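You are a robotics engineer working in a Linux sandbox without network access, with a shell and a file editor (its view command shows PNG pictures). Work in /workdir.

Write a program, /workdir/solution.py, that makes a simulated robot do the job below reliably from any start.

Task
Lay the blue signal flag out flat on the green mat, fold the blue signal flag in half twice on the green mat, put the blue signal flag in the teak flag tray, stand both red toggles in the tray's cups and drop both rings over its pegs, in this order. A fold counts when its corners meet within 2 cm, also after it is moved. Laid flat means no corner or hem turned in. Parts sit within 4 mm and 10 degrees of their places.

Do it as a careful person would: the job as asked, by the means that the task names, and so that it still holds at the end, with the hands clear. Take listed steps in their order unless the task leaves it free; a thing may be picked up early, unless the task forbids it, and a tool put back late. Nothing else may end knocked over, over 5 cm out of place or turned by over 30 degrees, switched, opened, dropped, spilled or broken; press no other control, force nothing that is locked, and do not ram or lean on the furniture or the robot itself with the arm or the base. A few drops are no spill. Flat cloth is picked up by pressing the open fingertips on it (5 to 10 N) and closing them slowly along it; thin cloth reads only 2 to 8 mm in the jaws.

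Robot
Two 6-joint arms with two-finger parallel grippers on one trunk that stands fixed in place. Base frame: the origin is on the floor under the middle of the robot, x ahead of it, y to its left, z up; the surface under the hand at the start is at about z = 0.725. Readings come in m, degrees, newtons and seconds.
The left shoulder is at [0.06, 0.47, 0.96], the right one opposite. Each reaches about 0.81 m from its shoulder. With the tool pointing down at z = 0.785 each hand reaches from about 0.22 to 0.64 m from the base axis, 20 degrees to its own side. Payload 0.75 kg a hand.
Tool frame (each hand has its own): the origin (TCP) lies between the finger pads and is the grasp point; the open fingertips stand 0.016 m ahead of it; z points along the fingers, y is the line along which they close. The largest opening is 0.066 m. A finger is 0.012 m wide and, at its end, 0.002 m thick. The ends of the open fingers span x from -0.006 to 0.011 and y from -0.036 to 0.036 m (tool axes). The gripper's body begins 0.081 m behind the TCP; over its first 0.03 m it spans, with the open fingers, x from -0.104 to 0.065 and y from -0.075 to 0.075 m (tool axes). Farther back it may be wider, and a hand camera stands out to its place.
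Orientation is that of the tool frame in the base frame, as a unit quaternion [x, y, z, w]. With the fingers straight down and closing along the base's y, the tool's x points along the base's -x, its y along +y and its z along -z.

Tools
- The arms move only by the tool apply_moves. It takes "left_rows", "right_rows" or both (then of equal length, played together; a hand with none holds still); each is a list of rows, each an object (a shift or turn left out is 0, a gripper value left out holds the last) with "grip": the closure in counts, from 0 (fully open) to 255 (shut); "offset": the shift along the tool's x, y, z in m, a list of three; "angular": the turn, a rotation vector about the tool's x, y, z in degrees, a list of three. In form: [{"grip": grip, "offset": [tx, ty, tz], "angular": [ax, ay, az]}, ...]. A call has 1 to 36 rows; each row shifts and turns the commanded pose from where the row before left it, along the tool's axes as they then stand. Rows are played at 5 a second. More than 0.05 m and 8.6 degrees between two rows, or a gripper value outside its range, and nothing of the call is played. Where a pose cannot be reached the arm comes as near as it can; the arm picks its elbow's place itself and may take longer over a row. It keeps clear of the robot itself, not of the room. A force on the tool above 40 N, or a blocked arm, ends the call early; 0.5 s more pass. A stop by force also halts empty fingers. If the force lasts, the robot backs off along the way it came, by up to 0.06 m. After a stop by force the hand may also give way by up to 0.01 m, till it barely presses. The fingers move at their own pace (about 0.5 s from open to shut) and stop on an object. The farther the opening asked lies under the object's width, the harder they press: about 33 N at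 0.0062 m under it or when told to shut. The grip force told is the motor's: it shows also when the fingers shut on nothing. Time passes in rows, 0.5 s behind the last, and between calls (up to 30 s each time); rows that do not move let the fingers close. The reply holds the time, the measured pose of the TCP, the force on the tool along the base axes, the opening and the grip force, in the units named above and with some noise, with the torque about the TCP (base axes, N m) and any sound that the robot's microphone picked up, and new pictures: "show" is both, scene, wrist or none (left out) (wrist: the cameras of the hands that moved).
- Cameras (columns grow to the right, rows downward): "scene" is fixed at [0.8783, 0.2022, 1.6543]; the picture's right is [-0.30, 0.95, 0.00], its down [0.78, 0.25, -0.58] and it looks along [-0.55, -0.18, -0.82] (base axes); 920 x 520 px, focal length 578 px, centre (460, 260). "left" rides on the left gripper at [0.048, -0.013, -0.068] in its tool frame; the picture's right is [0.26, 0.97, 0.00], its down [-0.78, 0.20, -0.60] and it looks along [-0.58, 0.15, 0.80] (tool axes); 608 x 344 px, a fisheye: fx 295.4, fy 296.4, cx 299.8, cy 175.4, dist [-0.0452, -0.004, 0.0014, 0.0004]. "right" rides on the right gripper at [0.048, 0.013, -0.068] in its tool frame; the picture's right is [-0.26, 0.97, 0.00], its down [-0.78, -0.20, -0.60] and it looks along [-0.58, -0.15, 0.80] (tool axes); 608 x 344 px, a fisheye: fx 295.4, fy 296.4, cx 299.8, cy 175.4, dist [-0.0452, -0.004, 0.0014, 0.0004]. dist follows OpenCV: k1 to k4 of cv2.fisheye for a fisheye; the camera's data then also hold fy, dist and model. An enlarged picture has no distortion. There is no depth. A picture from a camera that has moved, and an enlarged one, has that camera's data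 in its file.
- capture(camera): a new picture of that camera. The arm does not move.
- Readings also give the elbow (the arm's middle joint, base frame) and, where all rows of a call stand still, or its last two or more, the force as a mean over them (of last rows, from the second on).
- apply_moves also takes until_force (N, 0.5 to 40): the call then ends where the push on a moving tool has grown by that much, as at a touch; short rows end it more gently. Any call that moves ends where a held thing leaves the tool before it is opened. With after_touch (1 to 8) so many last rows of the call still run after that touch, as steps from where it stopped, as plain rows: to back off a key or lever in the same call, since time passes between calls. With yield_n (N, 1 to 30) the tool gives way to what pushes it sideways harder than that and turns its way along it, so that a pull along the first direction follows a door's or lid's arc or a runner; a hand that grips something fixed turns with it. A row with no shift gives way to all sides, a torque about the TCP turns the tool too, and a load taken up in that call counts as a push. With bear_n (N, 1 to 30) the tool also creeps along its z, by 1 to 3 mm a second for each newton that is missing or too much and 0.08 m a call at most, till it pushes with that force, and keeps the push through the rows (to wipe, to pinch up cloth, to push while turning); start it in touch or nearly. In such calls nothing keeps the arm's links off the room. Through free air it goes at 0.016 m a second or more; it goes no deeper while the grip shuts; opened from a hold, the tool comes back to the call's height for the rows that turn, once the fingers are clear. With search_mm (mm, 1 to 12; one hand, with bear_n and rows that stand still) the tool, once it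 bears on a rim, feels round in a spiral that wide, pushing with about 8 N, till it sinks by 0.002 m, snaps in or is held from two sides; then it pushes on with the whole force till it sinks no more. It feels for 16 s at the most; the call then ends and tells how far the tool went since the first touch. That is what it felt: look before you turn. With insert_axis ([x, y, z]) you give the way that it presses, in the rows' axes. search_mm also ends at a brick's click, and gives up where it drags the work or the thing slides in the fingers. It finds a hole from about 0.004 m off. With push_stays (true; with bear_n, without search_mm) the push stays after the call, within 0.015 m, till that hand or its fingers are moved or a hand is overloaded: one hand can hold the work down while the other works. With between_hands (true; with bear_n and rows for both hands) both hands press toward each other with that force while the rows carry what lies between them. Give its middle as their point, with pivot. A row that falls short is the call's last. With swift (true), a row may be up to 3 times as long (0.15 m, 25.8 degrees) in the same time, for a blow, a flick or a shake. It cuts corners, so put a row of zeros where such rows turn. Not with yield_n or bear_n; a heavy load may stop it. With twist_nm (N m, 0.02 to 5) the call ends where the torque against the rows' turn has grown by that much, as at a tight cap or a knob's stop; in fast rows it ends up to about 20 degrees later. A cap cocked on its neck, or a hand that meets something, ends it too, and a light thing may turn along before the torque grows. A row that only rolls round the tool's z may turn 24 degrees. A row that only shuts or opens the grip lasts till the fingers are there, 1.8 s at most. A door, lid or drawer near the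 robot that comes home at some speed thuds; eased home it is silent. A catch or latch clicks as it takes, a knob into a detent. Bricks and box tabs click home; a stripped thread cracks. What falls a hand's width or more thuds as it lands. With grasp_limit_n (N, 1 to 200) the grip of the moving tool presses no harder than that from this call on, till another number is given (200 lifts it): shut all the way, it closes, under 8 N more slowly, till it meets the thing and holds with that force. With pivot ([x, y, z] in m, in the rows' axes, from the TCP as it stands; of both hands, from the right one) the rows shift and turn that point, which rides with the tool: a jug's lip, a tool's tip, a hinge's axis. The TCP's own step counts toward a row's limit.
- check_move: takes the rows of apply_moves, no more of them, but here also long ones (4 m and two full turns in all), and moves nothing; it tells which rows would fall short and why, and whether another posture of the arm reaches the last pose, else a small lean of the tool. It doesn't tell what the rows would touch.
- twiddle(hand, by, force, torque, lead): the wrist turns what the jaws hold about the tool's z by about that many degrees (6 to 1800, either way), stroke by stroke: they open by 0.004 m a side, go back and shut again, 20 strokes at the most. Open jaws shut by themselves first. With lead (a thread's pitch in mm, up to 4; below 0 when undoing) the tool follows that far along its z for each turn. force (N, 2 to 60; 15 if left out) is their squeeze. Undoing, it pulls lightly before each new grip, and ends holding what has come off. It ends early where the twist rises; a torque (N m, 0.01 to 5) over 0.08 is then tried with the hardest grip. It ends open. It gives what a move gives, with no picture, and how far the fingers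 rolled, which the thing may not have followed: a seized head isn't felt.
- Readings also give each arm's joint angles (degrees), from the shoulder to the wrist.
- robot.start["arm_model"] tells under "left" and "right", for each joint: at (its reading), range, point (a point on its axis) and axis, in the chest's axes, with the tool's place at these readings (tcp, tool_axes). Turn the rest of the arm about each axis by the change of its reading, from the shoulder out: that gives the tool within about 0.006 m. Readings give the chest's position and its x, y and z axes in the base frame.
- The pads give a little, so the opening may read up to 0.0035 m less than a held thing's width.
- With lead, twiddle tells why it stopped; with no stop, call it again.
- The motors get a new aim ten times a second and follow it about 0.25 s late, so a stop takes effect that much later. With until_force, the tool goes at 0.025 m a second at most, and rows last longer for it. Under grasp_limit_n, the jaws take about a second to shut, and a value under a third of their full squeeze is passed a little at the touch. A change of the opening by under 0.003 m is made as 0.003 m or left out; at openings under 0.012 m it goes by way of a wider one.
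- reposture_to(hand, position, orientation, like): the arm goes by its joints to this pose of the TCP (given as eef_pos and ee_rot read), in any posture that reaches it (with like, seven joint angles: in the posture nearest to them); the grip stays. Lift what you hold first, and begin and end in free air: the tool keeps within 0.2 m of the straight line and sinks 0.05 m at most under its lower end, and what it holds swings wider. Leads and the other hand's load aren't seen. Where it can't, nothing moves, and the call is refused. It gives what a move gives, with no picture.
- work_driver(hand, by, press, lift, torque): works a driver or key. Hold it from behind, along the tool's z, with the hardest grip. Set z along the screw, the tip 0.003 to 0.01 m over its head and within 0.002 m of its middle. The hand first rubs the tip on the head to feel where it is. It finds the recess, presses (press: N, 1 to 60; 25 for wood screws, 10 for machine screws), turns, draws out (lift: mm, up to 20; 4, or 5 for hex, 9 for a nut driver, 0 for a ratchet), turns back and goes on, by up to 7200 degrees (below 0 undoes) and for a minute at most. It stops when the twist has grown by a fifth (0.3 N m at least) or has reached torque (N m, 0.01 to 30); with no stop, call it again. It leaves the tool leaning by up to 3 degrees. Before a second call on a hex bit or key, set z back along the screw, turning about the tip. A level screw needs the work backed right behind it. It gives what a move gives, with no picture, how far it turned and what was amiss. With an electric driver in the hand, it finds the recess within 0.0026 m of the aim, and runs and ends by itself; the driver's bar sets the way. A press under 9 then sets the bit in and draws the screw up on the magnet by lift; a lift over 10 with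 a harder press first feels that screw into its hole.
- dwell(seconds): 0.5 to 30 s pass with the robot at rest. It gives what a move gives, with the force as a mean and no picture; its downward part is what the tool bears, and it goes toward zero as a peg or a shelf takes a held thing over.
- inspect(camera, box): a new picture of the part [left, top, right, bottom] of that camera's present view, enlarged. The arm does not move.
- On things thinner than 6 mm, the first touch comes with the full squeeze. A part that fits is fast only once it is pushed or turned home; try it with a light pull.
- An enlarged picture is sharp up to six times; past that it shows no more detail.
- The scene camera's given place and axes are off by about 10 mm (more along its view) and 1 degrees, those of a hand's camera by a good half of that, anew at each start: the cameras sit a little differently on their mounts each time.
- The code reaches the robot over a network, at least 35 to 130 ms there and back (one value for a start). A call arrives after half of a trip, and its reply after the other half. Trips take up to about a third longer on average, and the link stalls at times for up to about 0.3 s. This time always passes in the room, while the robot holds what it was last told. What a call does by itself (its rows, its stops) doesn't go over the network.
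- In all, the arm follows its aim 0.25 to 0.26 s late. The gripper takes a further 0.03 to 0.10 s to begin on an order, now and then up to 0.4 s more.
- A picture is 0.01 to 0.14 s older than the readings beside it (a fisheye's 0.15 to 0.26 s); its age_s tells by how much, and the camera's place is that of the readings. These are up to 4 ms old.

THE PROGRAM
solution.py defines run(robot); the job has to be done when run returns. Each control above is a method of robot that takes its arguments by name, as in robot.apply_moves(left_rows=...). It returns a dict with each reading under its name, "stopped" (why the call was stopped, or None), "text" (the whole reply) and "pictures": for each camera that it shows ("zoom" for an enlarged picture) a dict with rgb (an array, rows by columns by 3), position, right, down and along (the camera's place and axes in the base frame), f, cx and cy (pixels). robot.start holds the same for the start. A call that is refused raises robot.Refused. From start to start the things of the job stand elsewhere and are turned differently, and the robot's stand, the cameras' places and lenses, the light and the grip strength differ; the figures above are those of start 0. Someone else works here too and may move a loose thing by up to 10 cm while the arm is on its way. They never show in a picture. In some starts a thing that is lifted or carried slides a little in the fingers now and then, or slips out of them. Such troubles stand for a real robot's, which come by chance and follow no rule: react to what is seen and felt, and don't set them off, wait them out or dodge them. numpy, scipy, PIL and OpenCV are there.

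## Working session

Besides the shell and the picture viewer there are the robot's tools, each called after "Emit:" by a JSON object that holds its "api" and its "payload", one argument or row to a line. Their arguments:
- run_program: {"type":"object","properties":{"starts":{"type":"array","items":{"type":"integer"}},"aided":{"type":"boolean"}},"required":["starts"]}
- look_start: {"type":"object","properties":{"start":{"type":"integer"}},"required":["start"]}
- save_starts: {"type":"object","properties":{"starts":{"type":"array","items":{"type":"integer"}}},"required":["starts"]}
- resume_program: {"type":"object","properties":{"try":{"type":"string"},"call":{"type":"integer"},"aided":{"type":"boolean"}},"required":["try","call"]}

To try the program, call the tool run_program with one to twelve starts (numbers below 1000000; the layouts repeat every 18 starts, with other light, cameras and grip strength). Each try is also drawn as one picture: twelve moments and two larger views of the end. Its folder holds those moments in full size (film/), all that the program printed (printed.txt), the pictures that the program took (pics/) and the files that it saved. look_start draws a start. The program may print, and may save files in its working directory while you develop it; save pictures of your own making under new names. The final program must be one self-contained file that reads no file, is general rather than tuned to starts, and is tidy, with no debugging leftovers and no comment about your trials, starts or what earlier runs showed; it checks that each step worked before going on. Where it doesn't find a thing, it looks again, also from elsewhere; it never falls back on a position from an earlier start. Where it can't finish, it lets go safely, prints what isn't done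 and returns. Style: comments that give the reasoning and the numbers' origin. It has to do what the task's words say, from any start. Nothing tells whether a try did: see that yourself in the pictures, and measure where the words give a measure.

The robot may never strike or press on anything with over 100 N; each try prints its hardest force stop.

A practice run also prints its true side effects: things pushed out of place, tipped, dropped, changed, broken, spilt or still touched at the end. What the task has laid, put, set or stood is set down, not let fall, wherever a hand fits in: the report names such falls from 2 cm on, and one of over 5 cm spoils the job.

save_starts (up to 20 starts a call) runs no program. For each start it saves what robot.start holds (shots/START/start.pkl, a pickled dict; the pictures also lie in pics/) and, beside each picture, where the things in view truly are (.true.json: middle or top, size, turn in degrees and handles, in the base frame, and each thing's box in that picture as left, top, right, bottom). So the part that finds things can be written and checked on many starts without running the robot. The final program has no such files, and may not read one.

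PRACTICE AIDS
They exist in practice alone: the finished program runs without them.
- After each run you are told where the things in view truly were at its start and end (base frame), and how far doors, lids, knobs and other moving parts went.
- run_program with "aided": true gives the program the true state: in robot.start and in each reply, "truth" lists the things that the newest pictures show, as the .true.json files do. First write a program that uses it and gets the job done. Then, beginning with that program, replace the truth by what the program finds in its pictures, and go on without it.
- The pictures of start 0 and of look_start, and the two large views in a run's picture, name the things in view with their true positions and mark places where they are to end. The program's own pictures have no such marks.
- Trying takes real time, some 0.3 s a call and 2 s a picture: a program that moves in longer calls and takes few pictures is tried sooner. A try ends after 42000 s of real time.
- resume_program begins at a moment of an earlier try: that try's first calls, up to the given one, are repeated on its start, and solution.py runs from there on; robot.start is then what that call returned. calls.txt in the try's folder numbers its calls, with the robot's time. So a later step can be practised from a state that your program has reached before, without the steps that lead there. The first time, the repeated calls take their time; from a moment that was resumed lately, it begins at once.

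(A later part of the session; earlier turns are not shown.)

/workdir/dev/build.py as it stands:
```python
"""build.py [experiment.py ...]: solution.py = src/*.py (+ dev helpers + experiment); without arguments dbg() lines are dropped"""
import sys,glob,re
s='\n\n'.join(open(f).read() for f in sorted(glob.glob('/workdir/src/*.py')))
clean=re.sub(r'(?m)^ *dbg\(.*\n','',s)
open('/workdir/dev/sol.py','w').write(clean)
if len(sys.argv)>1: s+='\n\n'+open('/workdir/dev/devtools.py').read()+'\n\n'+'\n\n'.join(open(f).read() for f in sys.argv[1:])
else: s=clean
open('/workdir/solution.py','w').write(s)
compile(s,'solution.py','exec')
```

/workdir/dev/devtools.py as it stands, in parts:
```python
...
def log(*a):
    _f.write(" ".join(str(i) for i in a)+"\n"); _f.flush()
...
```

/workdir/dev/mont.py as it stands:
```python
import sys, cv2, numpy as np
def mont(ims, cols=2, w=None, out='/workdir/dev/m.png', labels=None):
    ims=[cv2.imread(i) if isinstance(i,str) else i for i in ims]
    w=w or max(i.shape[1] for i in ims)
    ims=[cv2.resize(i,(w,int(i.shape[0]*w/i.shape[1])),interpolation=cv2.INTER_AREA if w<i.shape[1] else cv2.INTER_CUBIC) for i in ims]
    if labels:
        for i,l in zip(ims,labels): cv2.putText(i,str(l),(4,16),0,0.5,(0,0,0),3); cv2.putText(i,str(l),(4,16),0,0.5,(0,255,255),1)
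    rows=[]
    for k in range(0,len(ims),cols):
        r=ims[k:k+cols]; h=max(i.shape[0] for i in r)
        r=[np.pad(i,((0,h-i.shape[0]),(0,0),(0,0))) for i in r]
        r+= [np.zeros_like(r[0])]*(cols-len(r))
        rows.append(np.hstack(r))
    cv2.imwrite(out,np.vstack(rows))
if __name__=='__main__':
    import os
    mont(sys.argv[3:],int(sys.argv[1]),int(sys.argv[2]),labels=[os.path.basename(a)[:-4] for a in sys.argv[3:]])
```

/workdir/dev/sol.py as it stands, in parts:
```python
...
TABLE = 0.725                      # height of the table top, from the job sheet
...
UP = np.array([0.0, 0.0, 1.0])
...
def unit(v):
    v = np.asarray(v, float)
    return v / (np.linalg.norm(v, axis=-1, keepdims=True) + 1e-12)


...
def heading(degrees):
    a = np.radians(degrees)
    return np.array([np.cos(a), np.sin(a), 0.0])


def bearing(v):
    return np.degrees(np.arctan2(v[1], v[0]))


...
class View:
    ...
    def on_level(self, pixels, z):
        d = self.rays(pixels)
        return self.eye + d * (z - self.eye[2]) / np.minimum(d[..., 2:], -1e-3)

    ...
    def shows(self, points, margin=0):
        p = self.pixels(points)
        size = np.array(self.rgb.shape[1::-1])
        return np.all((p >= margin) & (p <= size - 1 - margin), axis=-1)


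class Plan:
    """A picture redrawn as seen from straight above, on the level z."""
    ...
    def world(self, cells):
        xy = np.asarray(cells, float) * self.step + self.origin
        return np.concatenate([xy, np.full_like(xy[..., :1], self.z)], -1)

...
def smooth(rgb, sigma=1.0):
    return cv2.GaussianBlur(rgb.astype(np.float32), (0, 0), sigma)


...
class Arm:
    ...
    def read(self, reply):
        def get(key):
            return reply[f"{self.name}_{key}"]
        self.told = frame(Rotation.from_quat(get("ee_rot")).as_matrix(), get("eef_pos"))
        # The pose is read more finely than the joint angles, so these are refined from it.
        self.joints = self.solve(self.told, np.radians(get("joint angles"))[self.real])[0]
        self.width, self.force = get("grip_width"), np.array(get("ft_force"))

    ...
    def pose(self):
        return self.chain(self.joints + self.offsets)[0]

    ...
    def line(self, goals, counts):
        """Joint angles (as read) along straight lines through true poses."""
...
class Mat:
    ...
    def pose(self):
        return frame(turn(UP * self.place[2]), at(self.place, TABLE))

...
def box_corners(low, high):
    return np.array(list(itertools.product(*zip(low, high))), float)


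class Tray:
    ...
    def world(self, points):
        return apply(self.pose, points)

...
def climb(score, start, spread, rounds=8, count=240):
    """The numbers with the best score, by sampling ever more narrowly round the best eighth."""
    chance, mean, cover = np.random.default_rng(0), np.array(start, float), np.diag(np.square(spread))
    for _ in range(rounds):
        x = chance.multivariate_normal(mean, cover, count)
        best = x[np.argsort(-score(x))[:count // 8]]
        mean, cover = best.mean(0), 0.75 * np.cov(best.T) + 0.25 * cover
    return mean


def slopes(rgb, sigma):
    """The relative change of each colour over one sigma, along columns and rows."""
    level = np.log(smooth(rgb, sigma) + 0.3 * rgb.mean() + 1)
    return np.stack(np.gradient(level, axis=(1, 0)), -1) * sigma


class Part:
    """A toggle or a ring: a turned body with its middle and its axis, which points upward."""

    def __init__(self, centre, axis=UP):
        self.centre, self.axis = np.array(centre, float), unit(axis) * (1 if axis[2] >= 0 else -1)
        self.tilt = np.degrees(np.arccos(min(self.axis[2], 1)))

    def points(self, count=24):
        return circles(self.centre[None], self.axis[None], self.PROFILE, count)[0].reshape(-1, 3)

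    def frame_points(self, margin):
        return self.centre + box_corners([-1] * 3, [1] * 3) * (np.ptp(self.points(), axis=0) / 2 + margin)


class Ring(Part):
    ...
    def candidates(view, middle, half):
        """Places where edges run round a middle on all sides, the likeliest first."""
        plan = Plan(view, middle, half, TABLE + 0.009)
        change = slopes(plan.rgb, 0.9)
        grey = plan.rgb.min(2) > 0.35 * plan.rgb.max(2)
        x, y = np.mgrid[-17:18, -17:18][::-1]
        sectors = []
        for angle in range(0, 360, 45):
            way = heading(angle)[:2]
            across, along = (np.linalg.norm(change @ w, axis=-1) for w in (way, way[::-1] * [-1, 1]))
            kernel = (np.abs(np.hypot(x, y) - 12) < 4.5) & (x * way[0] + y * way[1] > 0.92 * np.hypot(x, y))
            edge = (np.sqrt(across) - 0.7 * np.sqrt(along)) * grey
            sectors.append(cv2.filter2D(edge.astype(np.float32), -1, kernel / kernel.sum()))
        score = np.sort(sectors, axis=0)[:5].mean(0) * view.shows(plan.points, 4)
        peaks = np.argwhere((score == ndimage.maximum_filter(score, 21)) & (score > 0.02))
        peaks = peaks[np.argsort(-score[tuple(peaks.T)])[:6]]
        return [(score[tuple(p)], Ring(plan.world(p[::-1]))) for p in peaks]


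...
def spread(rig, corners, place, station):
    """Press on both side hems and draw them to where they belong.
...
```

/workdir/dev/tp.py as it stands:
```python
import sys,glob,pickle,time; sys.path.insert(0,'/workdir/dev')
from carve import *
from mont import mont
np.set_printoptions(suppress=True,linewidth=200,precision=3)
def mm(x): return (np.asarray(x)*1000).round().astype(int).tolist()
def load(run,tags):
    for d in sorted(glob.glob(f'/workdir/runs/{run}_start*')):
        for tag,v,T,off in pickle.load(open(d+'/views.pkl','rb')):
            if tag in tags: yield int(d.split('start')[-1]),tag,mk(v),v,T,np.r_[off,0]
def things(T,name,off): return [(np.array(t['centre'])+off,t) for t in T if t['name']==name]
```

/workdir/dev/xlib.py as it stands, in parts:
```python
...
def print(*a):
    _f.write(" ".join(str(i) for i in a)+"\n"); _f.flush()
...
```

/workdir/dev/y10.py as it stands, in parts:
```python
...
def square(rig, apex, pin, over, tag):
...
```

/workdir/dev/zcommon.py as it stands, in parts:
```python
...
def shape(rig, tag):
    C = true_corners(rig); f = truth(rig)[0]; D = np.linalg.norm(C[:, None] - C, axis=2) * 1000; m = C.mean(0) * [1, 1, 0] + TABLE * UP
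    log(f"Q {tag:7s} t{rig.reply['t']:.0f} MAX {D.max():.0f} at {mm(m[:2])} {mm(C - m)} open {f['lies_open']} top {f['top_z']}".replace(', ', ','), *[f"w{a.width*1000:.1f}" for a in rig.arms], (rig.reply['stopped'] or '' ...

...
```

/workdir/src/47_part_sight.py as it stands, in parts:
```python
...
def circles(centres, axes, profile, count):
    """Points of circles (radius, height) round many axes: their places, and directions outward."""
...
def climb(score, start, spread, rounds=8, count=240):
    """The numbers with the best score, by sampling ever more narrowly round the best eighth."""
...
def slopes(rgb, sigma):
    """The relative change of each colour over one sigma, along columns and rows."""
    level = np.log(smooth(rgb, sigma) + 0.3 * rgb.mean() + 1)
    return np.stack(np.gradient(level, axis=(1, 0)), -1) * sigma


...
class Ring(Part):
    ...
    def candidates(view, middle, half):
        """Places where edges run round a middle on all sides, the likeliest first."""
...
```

```bash
cd /workdir; python3 - <<'E'
s=open('src/47_part_sight.py').read()
s+='''
    def judge(self, view, blur):
        """A function that tells for many poses how well the ring's edges lie on those of the picture."""
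        sideways = unit(np.cross(self.centre - view.eye, view.pose[:3, 1]))
        change = slopes(view.rgb, np.linalg.norm(np.ptp(view.pixels([self.centre, self.centre + blur * sideways]), axis=0)))

        def score(centres, axes):
            points, outward = circles(centres, axes, self.PROFILE, 28)
            normals = (np.cos(self.FACING)[:, None, None] * outward
                       + np.sin(self.FACING)[:, None, None] * axes[:, None, None])
            # An edge shows while one of its two facets, 22.5 degrees to either side, faces the camera.
            shown = np.clip(4 * np.sum(normals * unit(view.eye - points), -1) + 1.3, 0, 1)
            pixels = view.pixels(points)
            along = unit(np.roll(pixels, 1, 2) - np.roll(pixels, -1, 2))
            cells = np.clip(pixels.round(), 0, np.array(change.shape[1::-1]) - 1).astype(int)
            here = change[cells[..., 1], cells[..., 0]]
            across, along = (np.linalg.norm(np.einsum("...ck,...k->...c", here, w), axis=-1)
                             for w in (along[..., ::-1] * [-1, 1], along))
            return np.sum(shown * (np.sqrt(across) - np.sqrt(along)), (1, 2)) / shown.sum((1, 2))
        return score

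    def fitted(self, view):
        """The ring as a close picture shows it near this place, and how well it fits."""
        ray = unit(self.centre - view.eye)

        def poses(x):
            return (self.centre + x[:, :2] @ np.eye(3)[:2] + x[:, 2:3] * ray,
                    unit(np.c_[x[:, 3:], np.ones(len(x))]))
        coarse, fine = (lambda x, judge=self.judge(view, blur): judge(*poses(x)) for blur in (0.0007, 0.0003))
        # A tilted circle looks the same from two sides, so the search begins at several tilts.
        tries = [climb(coarse, [0, 0, 0, *tilt], [0.002, 0.002, 0.005, 0.15, 0.15], 5, 120)
                 for tilt in ((0, 0), (0.45, 0), (0, 0.45), (-0.45, 0), (0, -0.45))]
        tries = np.array([climb(fine, x, [0.0006, 0.0006, 0.003, 0.08, 0.08], 7, 120) for x in tries])
        best = np.argmax(fine(tries))
        return Ring(*(p[best] for p in poses(tries))), fine(tries)[best]
'''
open('src/47_part_sight.py','w').write(s)
E
python3 dev/build.py dev/p1.py; cat > /tmp/a.py <<'E'
exec(open('/workdir/dev/tp.py').read())
ims=[];L=[]
for s,tag,v,d,T,off in load('040',('look','lookz')):
    if tag=='look': whole=v; continue
    c=v.on_level(np.array(v.rgb.shape[1::-1])/2,TABLE+0.01)
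    p,t=min(things(T,'halyard ring',off)+things(T,'flag toggle',off),key=lambda a:np.linalg.norm(a[0]-c))
    if t['name']!='halyard ring':
        if s in(216,217): print(s,'toggle',Ring(p).fitted(v)[1],Ring(p+[0.02,0,-0.01]).fitted(v)[1])
        continue
    t0=time.time(); sc,g=Ring.candidates(whole,p,0.04)[0]; r,q=g.fitted(v)
    print(s,f'{sc:.3f}',mm(g.centre-p),'fit',((r.centre-p)*1000).round(1),f"tilt {r.tilt:.0f}/{t['tilt']} dir {bearing(r.axis):.0f} q {q:.3f} {time.time()-t0:.1f}s")
    im=np.ascontiguousarray(d['rgb'][...,::-1])
    for u in v.pixels(r.points(36)[36:216]): cv2.circle(im,tuple(u.round().astype(int)),1,(0,255,0),-1)
    u=v.pixels(r.centre).astype(int); ims.append(cv2.getRectSubPix(im,(260,260),(float(u[0]),float(u[1])))); L.append(s)
mont(ims,6,225,labels=L)
E
python3 /tmp/a.py
```

```text
216 toggle 0.11109575159536747 0.1080721163401992
216 toggle 0.08922848255572571 0.08592274338606684
216 0.260 [-1, 1, -1] fit [-0.1 -0.1 -5.9] tilt 30/32 dir 84 q 0.261 0.6s
216 0.152 [0, 1, -3] fit [-0.2  0.2 -2.4] tilt 5/0 dir 170 q 0.199 0.6s
217 toggle 0.05999928227119454 0.052317773383799816
217 toggle 0.0636103145347788 0.05578764721629969
217 0.177 [-4, 0, 6] fit [ 0.8 -0.4 -3.4] tilt 13/0 dir -132 q 0.220 0.7s
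217 0.139 [1, -1, -3] fit [-0.1 -0.3 -1.4] tilt 4/0 dir 173 q 0.202 0.7s
218 0.184 [-8, -1, 6] fit [-4.6 -2.6 -2. ] tilt 11/0 dir -78 q 0.235 0.7s
218 0.164 [-3, -1, -3] fit [-3.2 -1.1 -1.7] tilt 6/0 dir 172 q 0.217 0.6s
219 0.169 [-5, 0, 6] fit [-6.7 -0.7 13.7] tilt 12/0 dir -28 q 0.204 0.7s
219 0.162 [0, -1, -3] fit [-1.1 -0.9 -0.9] tilt 3/0 dir 156 q 0.206 0.6s
220 0.171 [-3, 1, 6] fit [ 0.6  0.3 -2.8] tilt 13/0 dir -127 q 0.213 0.7s
220 0.150 [2, -2, -3] fit [ 1.6 -1.6 -2.2] tilt 11/0 dir 155 q 0.188 0.6s
221 0.167 [-3, 1, 6] fit [0.3 0.1 0.2] tilt 4/0 dir 34 q 0.209 0.7s
221 0.164 [-2, 3, 0] fit [ 2.6  0.1 -5.4] tilt 24/26 dir 75 q 0.219 0.6s
222 0.144 [-2, 3, 6] fit [-0.2  0.7  4.2] tilt 6/0 dir -20 q 0.227 0.6s
222 0.154 [0, 0, -3] fit [ 1.7 -0.4 -2.4] tilt 7/0 dir 157 q 0.197 0.6s
223 0.185 [-2, 0, 6] fit [ 2.3  0.5 -4.4] tilt 15/0 dir -120 q 0.239 0.6s
223 0.174 [3, 1, -3] fit [ 2.1  1.1 -1.2] tilt 4/0 dir -174 q 0.229 0.7s
224 0.172 [-5, -1, 6] fit [-1.4 -1.8 -1.8] tilt 10/0 dir -130 q 0.183 0.6s
224 0.157 [-4, -2, -1] fit [-0.4 -0.9 -0.8] tilt 27/31 dir -111 q 0.207 0.6s
228 0.217 [-5, 0, 6] fit [-1.9  0.5 -5. ] tilt 25/0 dir -134 q 0.236 0.6s
228 0.199 [-1, 0, -3] fit [-0.5 -0.7 -6.9] tilt 20/0 dir -163 q 0.212 0.7s
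230 0.139 [-5, 1, 6] fit [-1.9 -0.2 -0.6] tilt 3/0 dir 160 q 0.214 0.7s
230 0.191 [-1, -1, -7] fit [-1.7 -0.9 -4.4] tilt 14/18 dir -30 q 0.232 0.6s
232 0.243 [-1, 0, -8] fit [-3.7 -1.1  0.5] tilt 22/23 dir 176 q 0.240 0.7s
232 0.202 [0, -1, -10] fit [-2.8 -1.3 -0.5] tilt 4/0 dir 159 q 0.203 0.7s
```

View /workdir/dev/m.png

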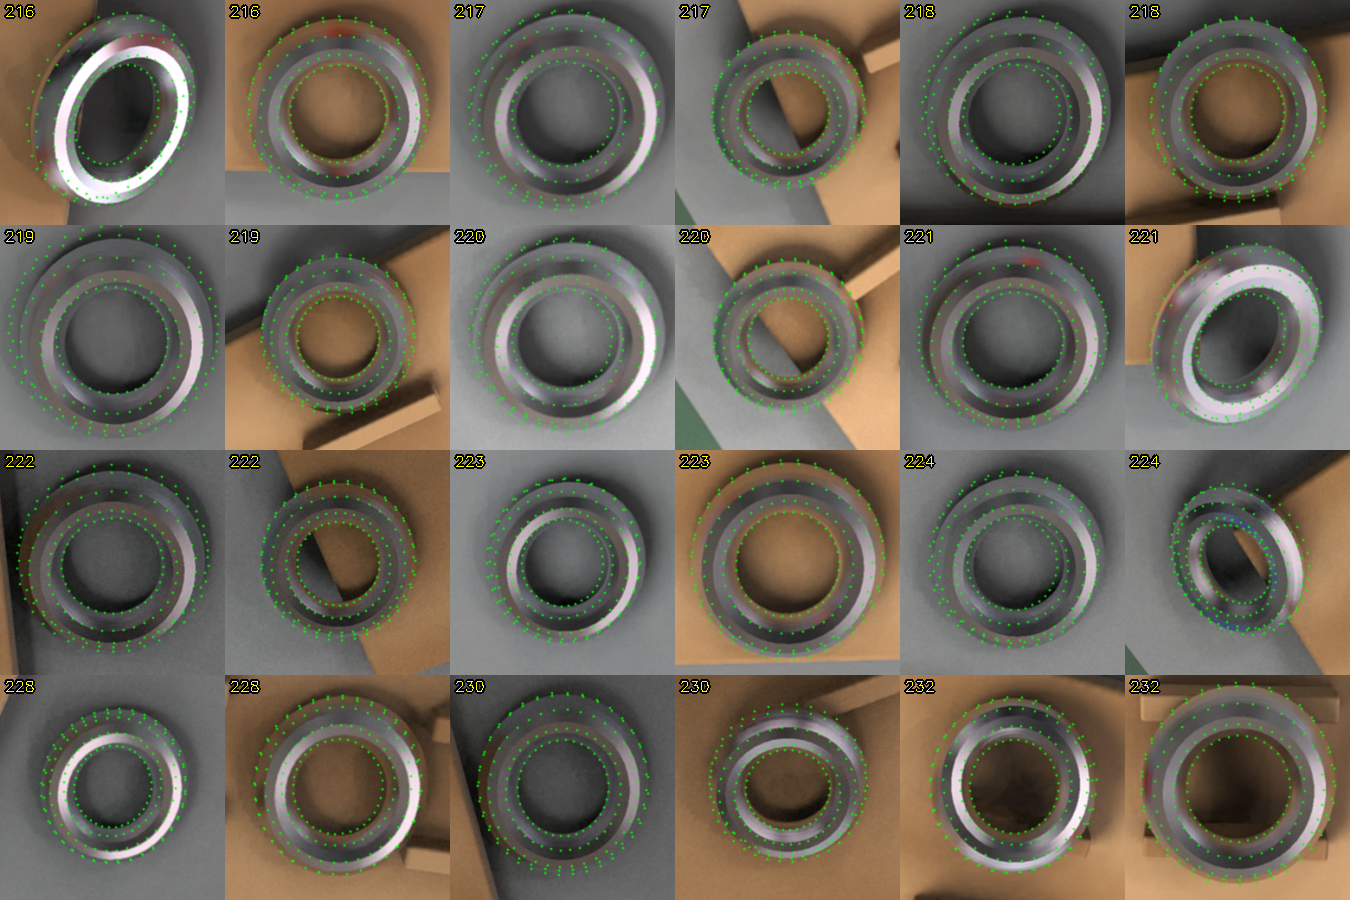

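```bash
cd /workdir; cat > /tmp/a.py <<'E'
exec(open('/workdir/dev/tp.py').read())
D=[]
for s,tag,v,d,T,off in load('040',('lookz','hoverz')):
    c=v.on_level(np.array(v.rgb.shape[1::-1])/2,TABLE+0.01)
    p,t=min(things(T,'halyard ring',off)+things(T,'flag toggle',off),key=lambda a:np.linalg.norm(a[0]-c))
    if t['name']!='halyard ring' or t['tilt']>2: continue
    p[2]=TABLE+min((0.0035,0.0125,0.0195),key=lambda z:abs(z+TABLE-p[2]))
    D.append([v,p,slopes(v.rgb,2.0),slopes(v.rgb,1.2),s,tag])
def sc(v,ch,C,prof):
    pts,o=circles(C,np.tile(UP,(len(C),1)),prof,48); px=v.pixels(pts); al=unit(np.roll(px,1,2)-np.roll(px,-1,2))
    c=np.clip(px.round(),0,np.array(ch.shape[1::-1])-1).astype(int); h=ch[c[...,1],c[...,0]]
    a,b=(np.linalg.norm(np.einsum("...ck,...k->...c",h,w),axis=-1) for w in (al[...,::-1]*[-1,1],al))
    return (np.sqrt(a)-np.sqrt(b)).mean(2)
prof=np.array([[0.0129,0.0035],[0.0103,0.0035]])
r,z=np.meshgrid(np.arange(0.006,0.0175,0.0001),np.arange(0.007,-0.006,-0.0001))
for it in range(2):
    M=0
    for e in D:
        v,p=e[:2]; ray=unit(p-v.eye)
        f=lambda x:p+np.c_[x[:,:2],0*x[:,0]]+x[:,2:]*ray
        x=climb(lambda x:sc(v,e[2],f(x),prof).sum(1),[0,0,0],[0.002,0.002,0.0015],10,200)
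        q=f(x[None]); M=M+sc(v,e[3],q,np.c_[r.ravel(),z.ravel()]).reshape(r.shape)/len(D)
        if it: print(e[4],e[5],(x*1000).round(1),end=' | ')
    pk=np.argwhere((M==ndimage.maximum_filter(M,11))&(M>0.08)); print('\n',[(round(r[tuple(k)]*1000,1),round(z[tuple(k)]*1000,1),round(M[tuple(k)],2)) for k in pk])
cv2.imwrite('/workdir/dev/m.png',cv2.applyColorMap(cv2.resize(np.clip(M/M.max()*255,0,255).astype(np.uint8),None,fx=5,fy=5),cv2.COLORMAP_JET))
E
python3 /tmp/a.py
```

```text
 [(np.float64(11.0), np.float64(6.0), np.float64(0.11)), (np.float64(11.5), np.float64(4.9), np.float64(0.12)), (np.float64(10.8), np.float64(2.6), np.float64(0.19)), (np.float64(12.6), np.float64(2.5), np.float64(0.17)), (np.float64(9.5), np.float64(1.2), np.float64(0.12)), (np.float64(12.0), np.float64(0.2), np.float64(0.16)), (np.float64(10.1), np.float64(0.1), np.float64(0.14)), (np.float64(13.9), np.float64(0.1), np.float64(0.14)), (np.float64(14.5), np.float64(-1.4), np.float64(0.13)), (np.float64(7.4), np.float64(-2.2), np.float64(0.13)), (np.float64(11.3), np.float64(-2.3), np.float64(0.11)), (np.float64(13.3), np.float64(-2.6), np.float64(0.12)), (np.float64(8.2), np.float64(-3.7), np.float64(0.15)), (np.float64(15.5), np.float64(-3.8), np.float64(0.13)), (np.float64(10.8), np.float64(-4.0), np.float64(0.1)), (np.float64(8.4), np.float64(-4.4), np.float64(0.15)), (np.float64(15.1), np.float64(-5.3), np.float64(0.12)), (np.float64(10.1), np.float64(-5.8), np.float64(0.1))]
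216 lookz [-2.1  1.3  2.5] | 217 lookz [0.9 1.2 1.8] | 217 lookz [ 0.8 -0.8  2.7] | 217 hoverz [-0.8  1.9  2.6] | 218 lookz [-3.5 -1.1  2.8] | 218 lookz [-2.5 -0.3  3. ] | 218 hoverz [ 6.2 -3.7  3.5] | 219 lookz [-2.2  0.8  2.2] | 219 lookz [-0.  -1.1  2.8] | 219 hoverz [-3.   0.5  1.7] | 220 lookz [0.9 1.8 0.7] | 220 lookz [-0.5 -1.3  0.2] | 220 hoverz [-2.3  2.5  1.2] | 221 lookz [ 0.9 -0.3  0.1] | 221 hoverz [1.  1.8 1.9] | 222 lookz [2.2 1.2 0.7] | 222 lookz [-0.2 -1.2  0.2] | 222 hoverz [0.7 3.6 1.4] | 223 lookz [2.1 1.6 0.6] | 223 lookz [2.6 2.2 2.2] | 223 hoverz [1.2 1.3 1.3] | 224 lookz [-2.2  0.2  1.5] | 224 hoverz [-2.9  0.6  0.8] | 228 lookz [-2.7  0.8  1.8] | 228 lookz [-2.1  0.2  1.5] | 228 hoverz [-3.1  1.6  2.4] | 230 lookz [-0.7  0.3  1.9] | 230 hoverz [-1.9  1.1  1.9] | 232 lookz [-1.8 -0.6  1.7] | 
 [(np.float64(11.0), np.float64(6.0), np.float64(0.11)), (np.float64(11.5), np.float64(4.9), np.float64(0.12)), (np.float64(10.8), np.float64(2.6), np.float64(0.19)), (np.float64(12.6), np.float64(2.5), np.float64(0.17)), (np.float64(9.5), np.float64(1.2), np.float64(0.12)), (np.float64(12.0), np.float64(0.2), np.float64(0.16)), (np.float64(10.1), np.float64(0.1), np.float64(0.14)), (np.float64(13.9), np.float64(0.1), np.float64(0.14)), (np.float64(14.5), np.float64(-1.4), np.float64(0.13)), (np.float64(7.4), np.float64(-2.2), np.float64(0.13)), (np.float64(11.3), np.float64(-2.3), np.float64(0.11)), (np.float64(13.3), np.float64(-2.6), np.float64(0.12)), (np.float64(8.2), np.float64(-3.7), np.float64(0.15)), (np.float64(15.5), np.float64(-3.8), np.float64(0.13)), (np.float64(10.8), np.float64(-4.0), np.float64(0.1)), (np.float64(8.4), np.float64(-4.4), np.float64(0.15)), (np.float64(15.1), np.float64(-5.3), np.float64(0.12)), (np.float64(10.1), np.float64(-5.8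), np.float64(0.1))]
```

View /workdir/dev/m.png

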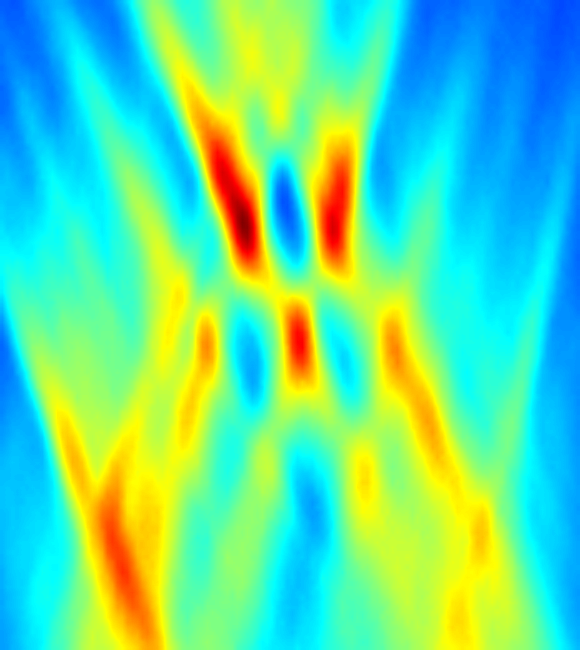

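```bash
cd /workdir; cat > /tmp/a.py <<'E'
exec(open('/workdir/dev/tp.py').read())
ims=[]
for s,tag,v,d,T,off in load('040',('lookz','hoverz')):
    c=v.on_level(np.array(v.rgb.shape[1::-1])/2,TABLE+0.01)
    p,t=min(things(T,'halyard ring',off)+things(T,'flag toggle',off),key=lambda a:np.linalg.norm(a[0]-c))
    if t['name']!='halyard ring' or t['tilt']>2 or (s,tag) not in((223,'hoverz'),(232,'lookz')): continue
    p[2]=TABLE+min((0.0035,0.0125,0.0195),key=lambda z:abs(z+TABLE-p[2]))
    P=Plan(v,p,0.022,p[2]+0.0035,0.00007); im=np.ascontiguousarray(np.clip(P.rgb*1.2,0,255).astype(np.uint8)[...,::-1])
    for k in range(-20,21,2):
        u=int((k+22)/0.07); cv2.line(im,(u,0),(u,8+8*(k%10==0)),(0,255,255)); cv2.line(im,(0,u),(8+8*(k%10==0),u),(0,255,255))
    print(s,unit(p-v.eye)); ims.append(im)
mont(ims,2)
E
python3 /tmp/a.py
```

```text
223 [-0.105  0.352 -0.93 ]
232 [ 0.303  0.038 -0.952]
```

View /workdir/dev/m.png

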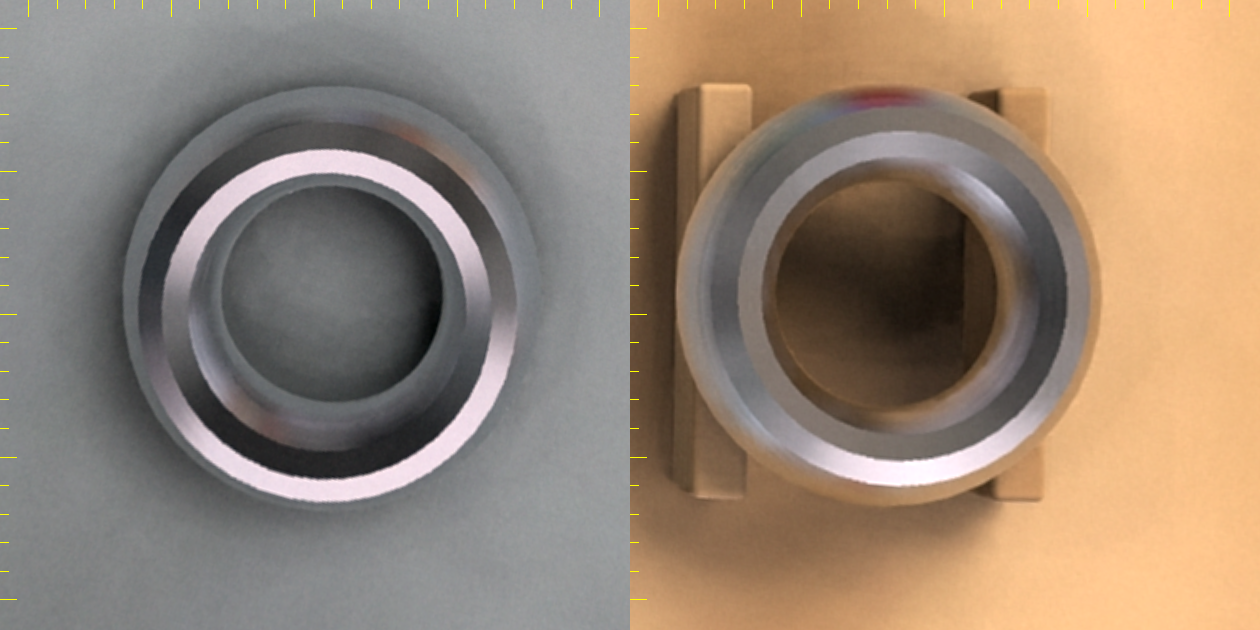

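```bash
cd /workdir; cat > src/47_part_sight.py <<'E'
# ---------------------------------------------------------------- seeing toggles and rings

def spokes(axes, count):
    """So many directions square to each axis, evenly spread."""
    axes = np.asarray(axes)[..., None, :]
    first = unit(np.cross(axes, [0.3, 0.5, 0.8]))
    angle = np.arange(count)[:, None] * 2 * np.pi / count
    return np.cos(angle) * first + np.sin(angle) * np.cross(axes, first)


def climb(score, start, spread, rounds, count=120):
    """The numbers with the best score, by sampling ever more narrowly round the best eighth."""
    chance, mean, cover = np.random.default_rng(0), np.array(start, float), np.diag(np.square(spread))
    for _ in range(rounds):
        x = chance.multivariate_normal(mean, cover, count)
        best = x[np.argsort(-score(x))[:count // 8]]
        mean, cover = best.mean(0), 0.7 * np.cov(best.T) + 0.3 * cover
    return mean


def slopes(rgb, sigma):
    """The relative change of each colour over one sigma, along columns and rows."""
    level = np.log(smooth(rgb, sigma) + 0.3 * rgb.mean() + 1)
    return np.stack(np.gradient(level, axis=(1, 0)), -1) * sigma


def edginess(change, along):
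    """How clearly an edge runs in this direction; the roots keep a few strong edges from ruling."""
    across, along = (np.linalg.norm(np.einsum("...ck,...k->...c", change, w), axis=-1)
                     for w in (along[..., ::-1] * [-1, 1], along))
    return np.sqrt(across) - np.sqrt(along)


class Part:
    """A toggle or a ring: a turned body with its middle and its axis, which points upward."""

    def __init__(self, centre, axis=UP):
        self.centre, self.axis = np.array(centre, float), unit(axis) * (1 if axis[2] >= 0 else -1)
        self.tilt = np.degrees(np.arccos(min(self.axis[2], 1)))

    def points(self, count=24):
        return np.vstack([self.centre + radius * spokes(self.axis, count) + height * self.axis
                          for radius, height in self.PROFILE])

    def surround(self, margin):
        return box_corners(self.points().min(0) - margin, self.points().max(0) + margin)


class Ring(Part):
    """A chrome ring. It takes on the colours round it, so it is known by its edges alone."""
    NAME, WIDTH, HALF = "ring", 0.030, 0.0035
    PROFILE = [(0.015, 0.0), (0.0115, 0.0035), (0.0115, -0.0035)]

    @staticmethod
    def candidates(view, middle, half):
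        """Places where edges run round a middle on all sides, the likeliest first."""
        plan = Plan(view, middle, half, TABLE + 0.009)
        change = slopes(plan.rgb, 0.9)
        grey = plan.rgb.min(2) > 0.35 * plan.rgb.max(2)
        y, x = np.mgrid[-17:18, -17:18]
        sectors = []
        for way in (heading(angle)[:2] for angle in range(0, 360, 45)):
            kernel = (np.abs(np.hypot(x, y) - 12) < 4.5) & (x * way[0] + y * way[1] > 0.92 * np.hypot(x, y))
            edge = edginess(change, way[::-1] * [-1, 1]) * grey
            sectors.append(cv2.filter2D(edge.astype(np.float32), -1, kernel / kernel.sum()))
        score = np.sort(sectors, axis=0)[:5].mean(0) * view.shows(plan.points, 4)
        peaks = np.argwhere((score == ndimage.maximum_filter(score, 21)) & (score > 0.02))
        peaks = peaks[np.argsort(-score[tuple(peaks.T)])[:6]]
        return [(score[tuple(p)], Ring(plan.world(p[::-1]))) for p in peaks]

    def judge(self, view, blur):
        """A function that tells for many poses how well the ring's edges lie on those of the picture."""
        change = slopes(view.rgb, blur * view.focal[0] / ((self.centre - view.eye) @ view.pose[:3, 2]))

        def score(centres, axes):
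            outward, axes = spokes(axes, 28), axes[:, None]
            core = centres[:, None] + 0.0115 * outward
            sight = view.eye - core
            rim = unit(np.sum(axes * sight, -1, keepdims=True) * outward
                       - np.sum(outward * sight, -1, keepdims=True) * axes)
            # The outer and inner outline, and three creases 30 degrees apart along its top.
            normals = [rim, -rim] + [np.cos(a) * axes + np.sin(a) * outward for a in np.radians([-30, 0, 30])]
            pixels = view.pixels(core + 0.0035 * np.array(normals))
            cells = np.clip(pixels.round(), 0, np.array(change.shape[1::-1]) - 1).astype(int)
            along = unit(np.roll(pixels, 1, 2) - np.roll(pixels, -1, 2))
            return edginess(change[cells[..., 1], cells[..., 0]], along).mean((0, 2))
        return score

    def fitted(self, view):
        """The ring as a close picture shows it near this place, and how well it fits."""
        ray = unit(self.centre - view.eye)

        def poses(x):
            return (self.centre + x[:, :2] @ np.eye(3)[:2] + x[:, 2:3] * ray,
                    unit(np.c_[x[:, 3:], np.ones(len(x))]))
        coarse, fine = (lambda x, judge=self.judge(view, blur): judge(*poses(x)) for blur in (0.0006, 0.00025))
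        # A tilted circle looks the same from two sides, so the search begins at several tilts.
        tries = [climb(coarse, [0, 0, 0, *tilt], [0.002, 0.002, 0.005, 0.15, 0.15], 6, 160)
                 for tilt in ((0, 0), (0.45, 0), (0, 0.45), (-0.45, 0), (0, -0.45))]
        tries = np.array([climb(fine, x, [0.0006, 0.0006, 0.003, 0.08, 0.08], 8) for x in tries])
        best = np.argmax(fine(tries))
        return Ring(*(p[best] for p in poses(tries))), fine(tries)[best]
E
python3 dev/build.py dev/p1.py; cat > /tmp/a.py <<'E'
exec(open('/workdir/dev/tp.py').read())
for s,tag,v,d,T,off in load('040',('look','lookz','hover','hoverz')):
    if tag[-1]!='z': whole=v; continue
    c=v.on_level(np.array(v.rgb.shape[1::-1])/2,TABLE+0.01)
    p,t=min(things(T,'halyard ring',off)+things(T,'flag toggle',off),key=lambda a:np.linalg.norm(a[0]-c))
    if t['name']!='halyard ring':
        if s in(216,217): print(s,'toggle',Ring(p).fitted(v)[1],Ring(p+[0.02,0,-0.01]).fitted(v)[1])
        continue
    t0=time.time(); sc,g=Ring.candidates(whole,p,0.04)[0]; r,q=g.fitted(v)
    print(s,tag,f'{sc:.3f}',mm(g.centre-p),'fit',((r.centre-p)*1000).round(1),f"tilt {r.tilt:.0f}/{t['tilt']} dir {bearing(r.axis):.0f} q {q:.3f} {time.time()-t0:.1f}s")
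E
python3 /tmp/a.py
```

```text
216 toggle 0.10050269750092813 0.09623414276835285
216 toggle 0.0859328707136078 0.08075760019708834
216 lookz 0.187 [-1, 1, -1] fit [-1.4  0.2 -0.8] tilt 31/32 dir 82 q 0.373 0.6s
216 lookz 0.093 [0, 1, -3] fit [-0.6  0.2 -0.8] tilt 2/0 dir 149 q 0.263 0.6s
216 toggle 0.11114920867115384 0.10243783268025645
217 toggle 0.06635454418325007 0.054605890532418946
217 toggle 0.05993519501954969 0.06401508653304355
217 lookz 0.119 [-3, 0, 6] fit [-0.1  0.2  0.8] tilt 1/0 dir 140 q 0.283 0.6s
217 lookz 0.084 [1, -1, -3] fit [-0.1 -0.4 -0.7] tilt 2/0 dir 166 q 0.232 0.7s
217 hoverz 0.148 [0, 0, 6] fit [-0.4  0.7  0.5] tilt 1/0 dir 111 q 0.385 0.6s
218 lookz 0.123 [-8, -1, 6] fit [-4.4 -1.7 -0.2] tilt 0/0 dir -109 q 0.335 0.5s
218 lookz 0.099 [-3, 0, -3] fit [-3.6 -1.1  0.3] tilt 0/0 dir 50 q 0.287 0.5sTraceback (most recent call last):
  File "/tmp/a.py", line 9, in <module>
    t0=time.time(); sc,g=Ring.candidates(whole,p,0.04)[0]; r,q=g.fitted(v)
                         ~~~~~~~~~~~~~~~~~~~~~~~~~~~~~^^^
IndexError: list index out of range
```

```bash
cd /workdir; sed -i 's/    t0=time.time(); sc,g=Ring.candidates(whole,p,0.04)\[0\]/    t0=time.time(); sc,g=(Ring.candidates(whole,p,0.04) or [(0,Ring(p))])[0]/' /tmp/a.py; python3 /tmp/a.py | tail -n +11; cat > /tmp/b.py <<'E'
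exec(open('/workdir/dev/tp.py').read())
tr=[];fa=[]
for s,tag,v,d,T,off in load('040',('zone',)):
    R=things(T,'halyard ring',off)
    y=0.38 if v.shows(np.array([0.4,0.38,TABLE])) else -0.4
    c=Ring.candidates(v,(0.41,y),np.array([0.19,0.22]))
    tr+=[round(float(sc),3) for sc,r in c if min(np.linalg.norm((r.centre-p)[:2]) for p,_ in R)<0.02]
    fa+=[round(float(sc),3) for sc,r in c if min(np.linalg.norm((r.centre-p)[:2]) for p,_ in R)>0.02][:1]
print(sorted(tr),sorted(fa))
E
python3 /tmp/b.py; python3 dev/mont.py 4 340 runs/040_start2{17,20,23}/s*_held*.jpg runs/040_start2{17,23}/s*_socket*.jpg
```

```text
218 lookz 0.123 [-8, -1, 6] fit [-4.4 -1.7 -0.2] tilt 0/0 dir -109 q 0.335 0.6s
218 lookz 0.099 [-3, 0, -3] fit [-3.6 -1.1  0.3] tilt 0/0 dir 50 q 0.287 0.5s
218 hoverz 0.000 [0, 0, 0] fit [-2.1 -0.6 -2.6] tilt 56/0 dir 20 q 0.066 0.5s
219 lookz 0.113 [-5, 0, 6] fit [-2.1 -0.   0.8] tilt 0/0 dir 99 q 0.281 0.5s
219 lookz 0.104 [-1, -1, -3] fit [-1.4 -0.8  0.7] tilt 0/0 dir 13 q 0.249 0.5s
219 hoverz 0.162 [-3, -1, 6] fit [-2.7 -0.6 -0.1] tilt 2/0 dir 148 q 0.389 0.5s
220 lookz 0.112 [-3, 1, 6] fit [-0.5  1.1  1.2] tilt 1/0 dir 152 q 0.275 0.5s
220 lookz 0.095 [2, -2, -3] fit [ 0.7 -1.2  1.1] tilt 1/0 dir -173 q 0.223 0.5s
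220 hoverz 0.133 [-1, 0, 6] fit [-1.8  1.2  0.9] tilt 0/0 dir 85 q 0.375 0.6s
221 lookz 0.110 [-3, 1, 6] fit [1.2 0.2 0. ] tilt 0/0 dir 103 q 0.285 0.6s
221 lookz 0.104 [3, 2, 0] fit [ 1.1 -0.1 -0.7] tilt 27/26 dir 75 q 0.300 0.6s
221 hoverz 0.144 [-1, 0, 6] fit [ 1.2  0.8 -0.4] tilt 0/0 dir 131 q 0.391 0.6s
222 lookz 0.081 [-2, 3, 6] fit [1.6 0.5 0.8] tilt 0/0 dir -12 q 0.299 0.6s
222 lookz 0.099 [1, 0, -3] fit [ 1.  -0.1  0.2] tilt 0/0 dir -127 q 0.241 0.5s
222 hoverz 0.149 [1, 2, 6] fit [ 0.8  2.4 -0. ] tilt 0/0 dir -63 q 0.402 0.6s
223 lookz 0.124 [-1, 0, 6] fit [1.4 0.7 0.2] tilt 1/0 dir -158 q 0.305 0.5s
223 lookz 0.118 [3, 1, -3] fit [1.8 1.1 0.3] tilt 1/0 dir 175 q 0.294 0.5s
223 hoverz 0.139 [0, 1, 6] fit [ 0.8 -0.1  0.5] tilt 0/0 dir -166 q 0.397 0.6s
224 lookz 0.116 [-4, -1, 6] fit [-1.8 -0.8  1.8] tilt 0/0 dir -180 q 0.260 0.6s
224 lookz 0.089 [-3, -3, -1] fit [-0.5 -1.3 -0.1] tilt 32/31 dir -111 q 0.252 0.5s
224 hoverz 0.153 [-5, 0, 6] fit [-3.5 -1.1  1.9] tilt 1/0 dir 136 q 0.392 0.5s
228 lookz 0.157 [-5, 0, 6] fit [-2.9 -0.3  0.8] tilt 1/0 dir 126 q 0.333 0.5s
228 lookz 0.138 [0, 0, -3] fit [-2.3 -0.8  0.9] tilt 0/0 dir -97 q 0.299 0.6s
228 hoverz 0.169 [-3, 1, 6] fit [-3.   0.5 -0.3] tilt 0/0 dir 60 q 0.407 0.6s
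230 lookz 0.084 [-5, 1, 6] fit [-2.2 -0.2  1.1] tilt 2/0 dir -35 q 0.267 0.6s
230 lookz 0.125 [-1, -1, -7] fit [-2.5 -0.8 -1.1] tilt 18/18 dir -27 q 0.299 0.5s
230 hoverz 0.132 [-3, 1, 6] fit [-2.1 -0.2  0.3] tilt 0/0 dir -17 q 0.371 0.5s
232 lookz 0.165 [-1, 0, -8] fit [-3.9 -1.1  0.8] tilt 24/23 dir -180 q 0.320 0.5s
232 lookz 0.142 [0, -1, -10] fit [-2.9 -1.3  0.5] tilt 2/0 dir 166 q 0.273 0.6s
[0.041, 0.042, 0.046, 0.075, 0.083, 0.085, 0.099, 0.105, 0.105, 0.107, 0.11, 0.115, 0.115, 0.118, 0.119, 0.121, 0.121, 0.121, 0.124, 0.128, 0.128, 0.129, 0.132, 0.139] [0.021, 0.021, 0.022, 0.024, 0.027, 0.029, 0.031, 0.032, 0.034, 0.035, 0.036, 0.04, 0.041, 0.041, 0.044, 0.044, 0.044, 0.048, 0.048, 0.053]
```

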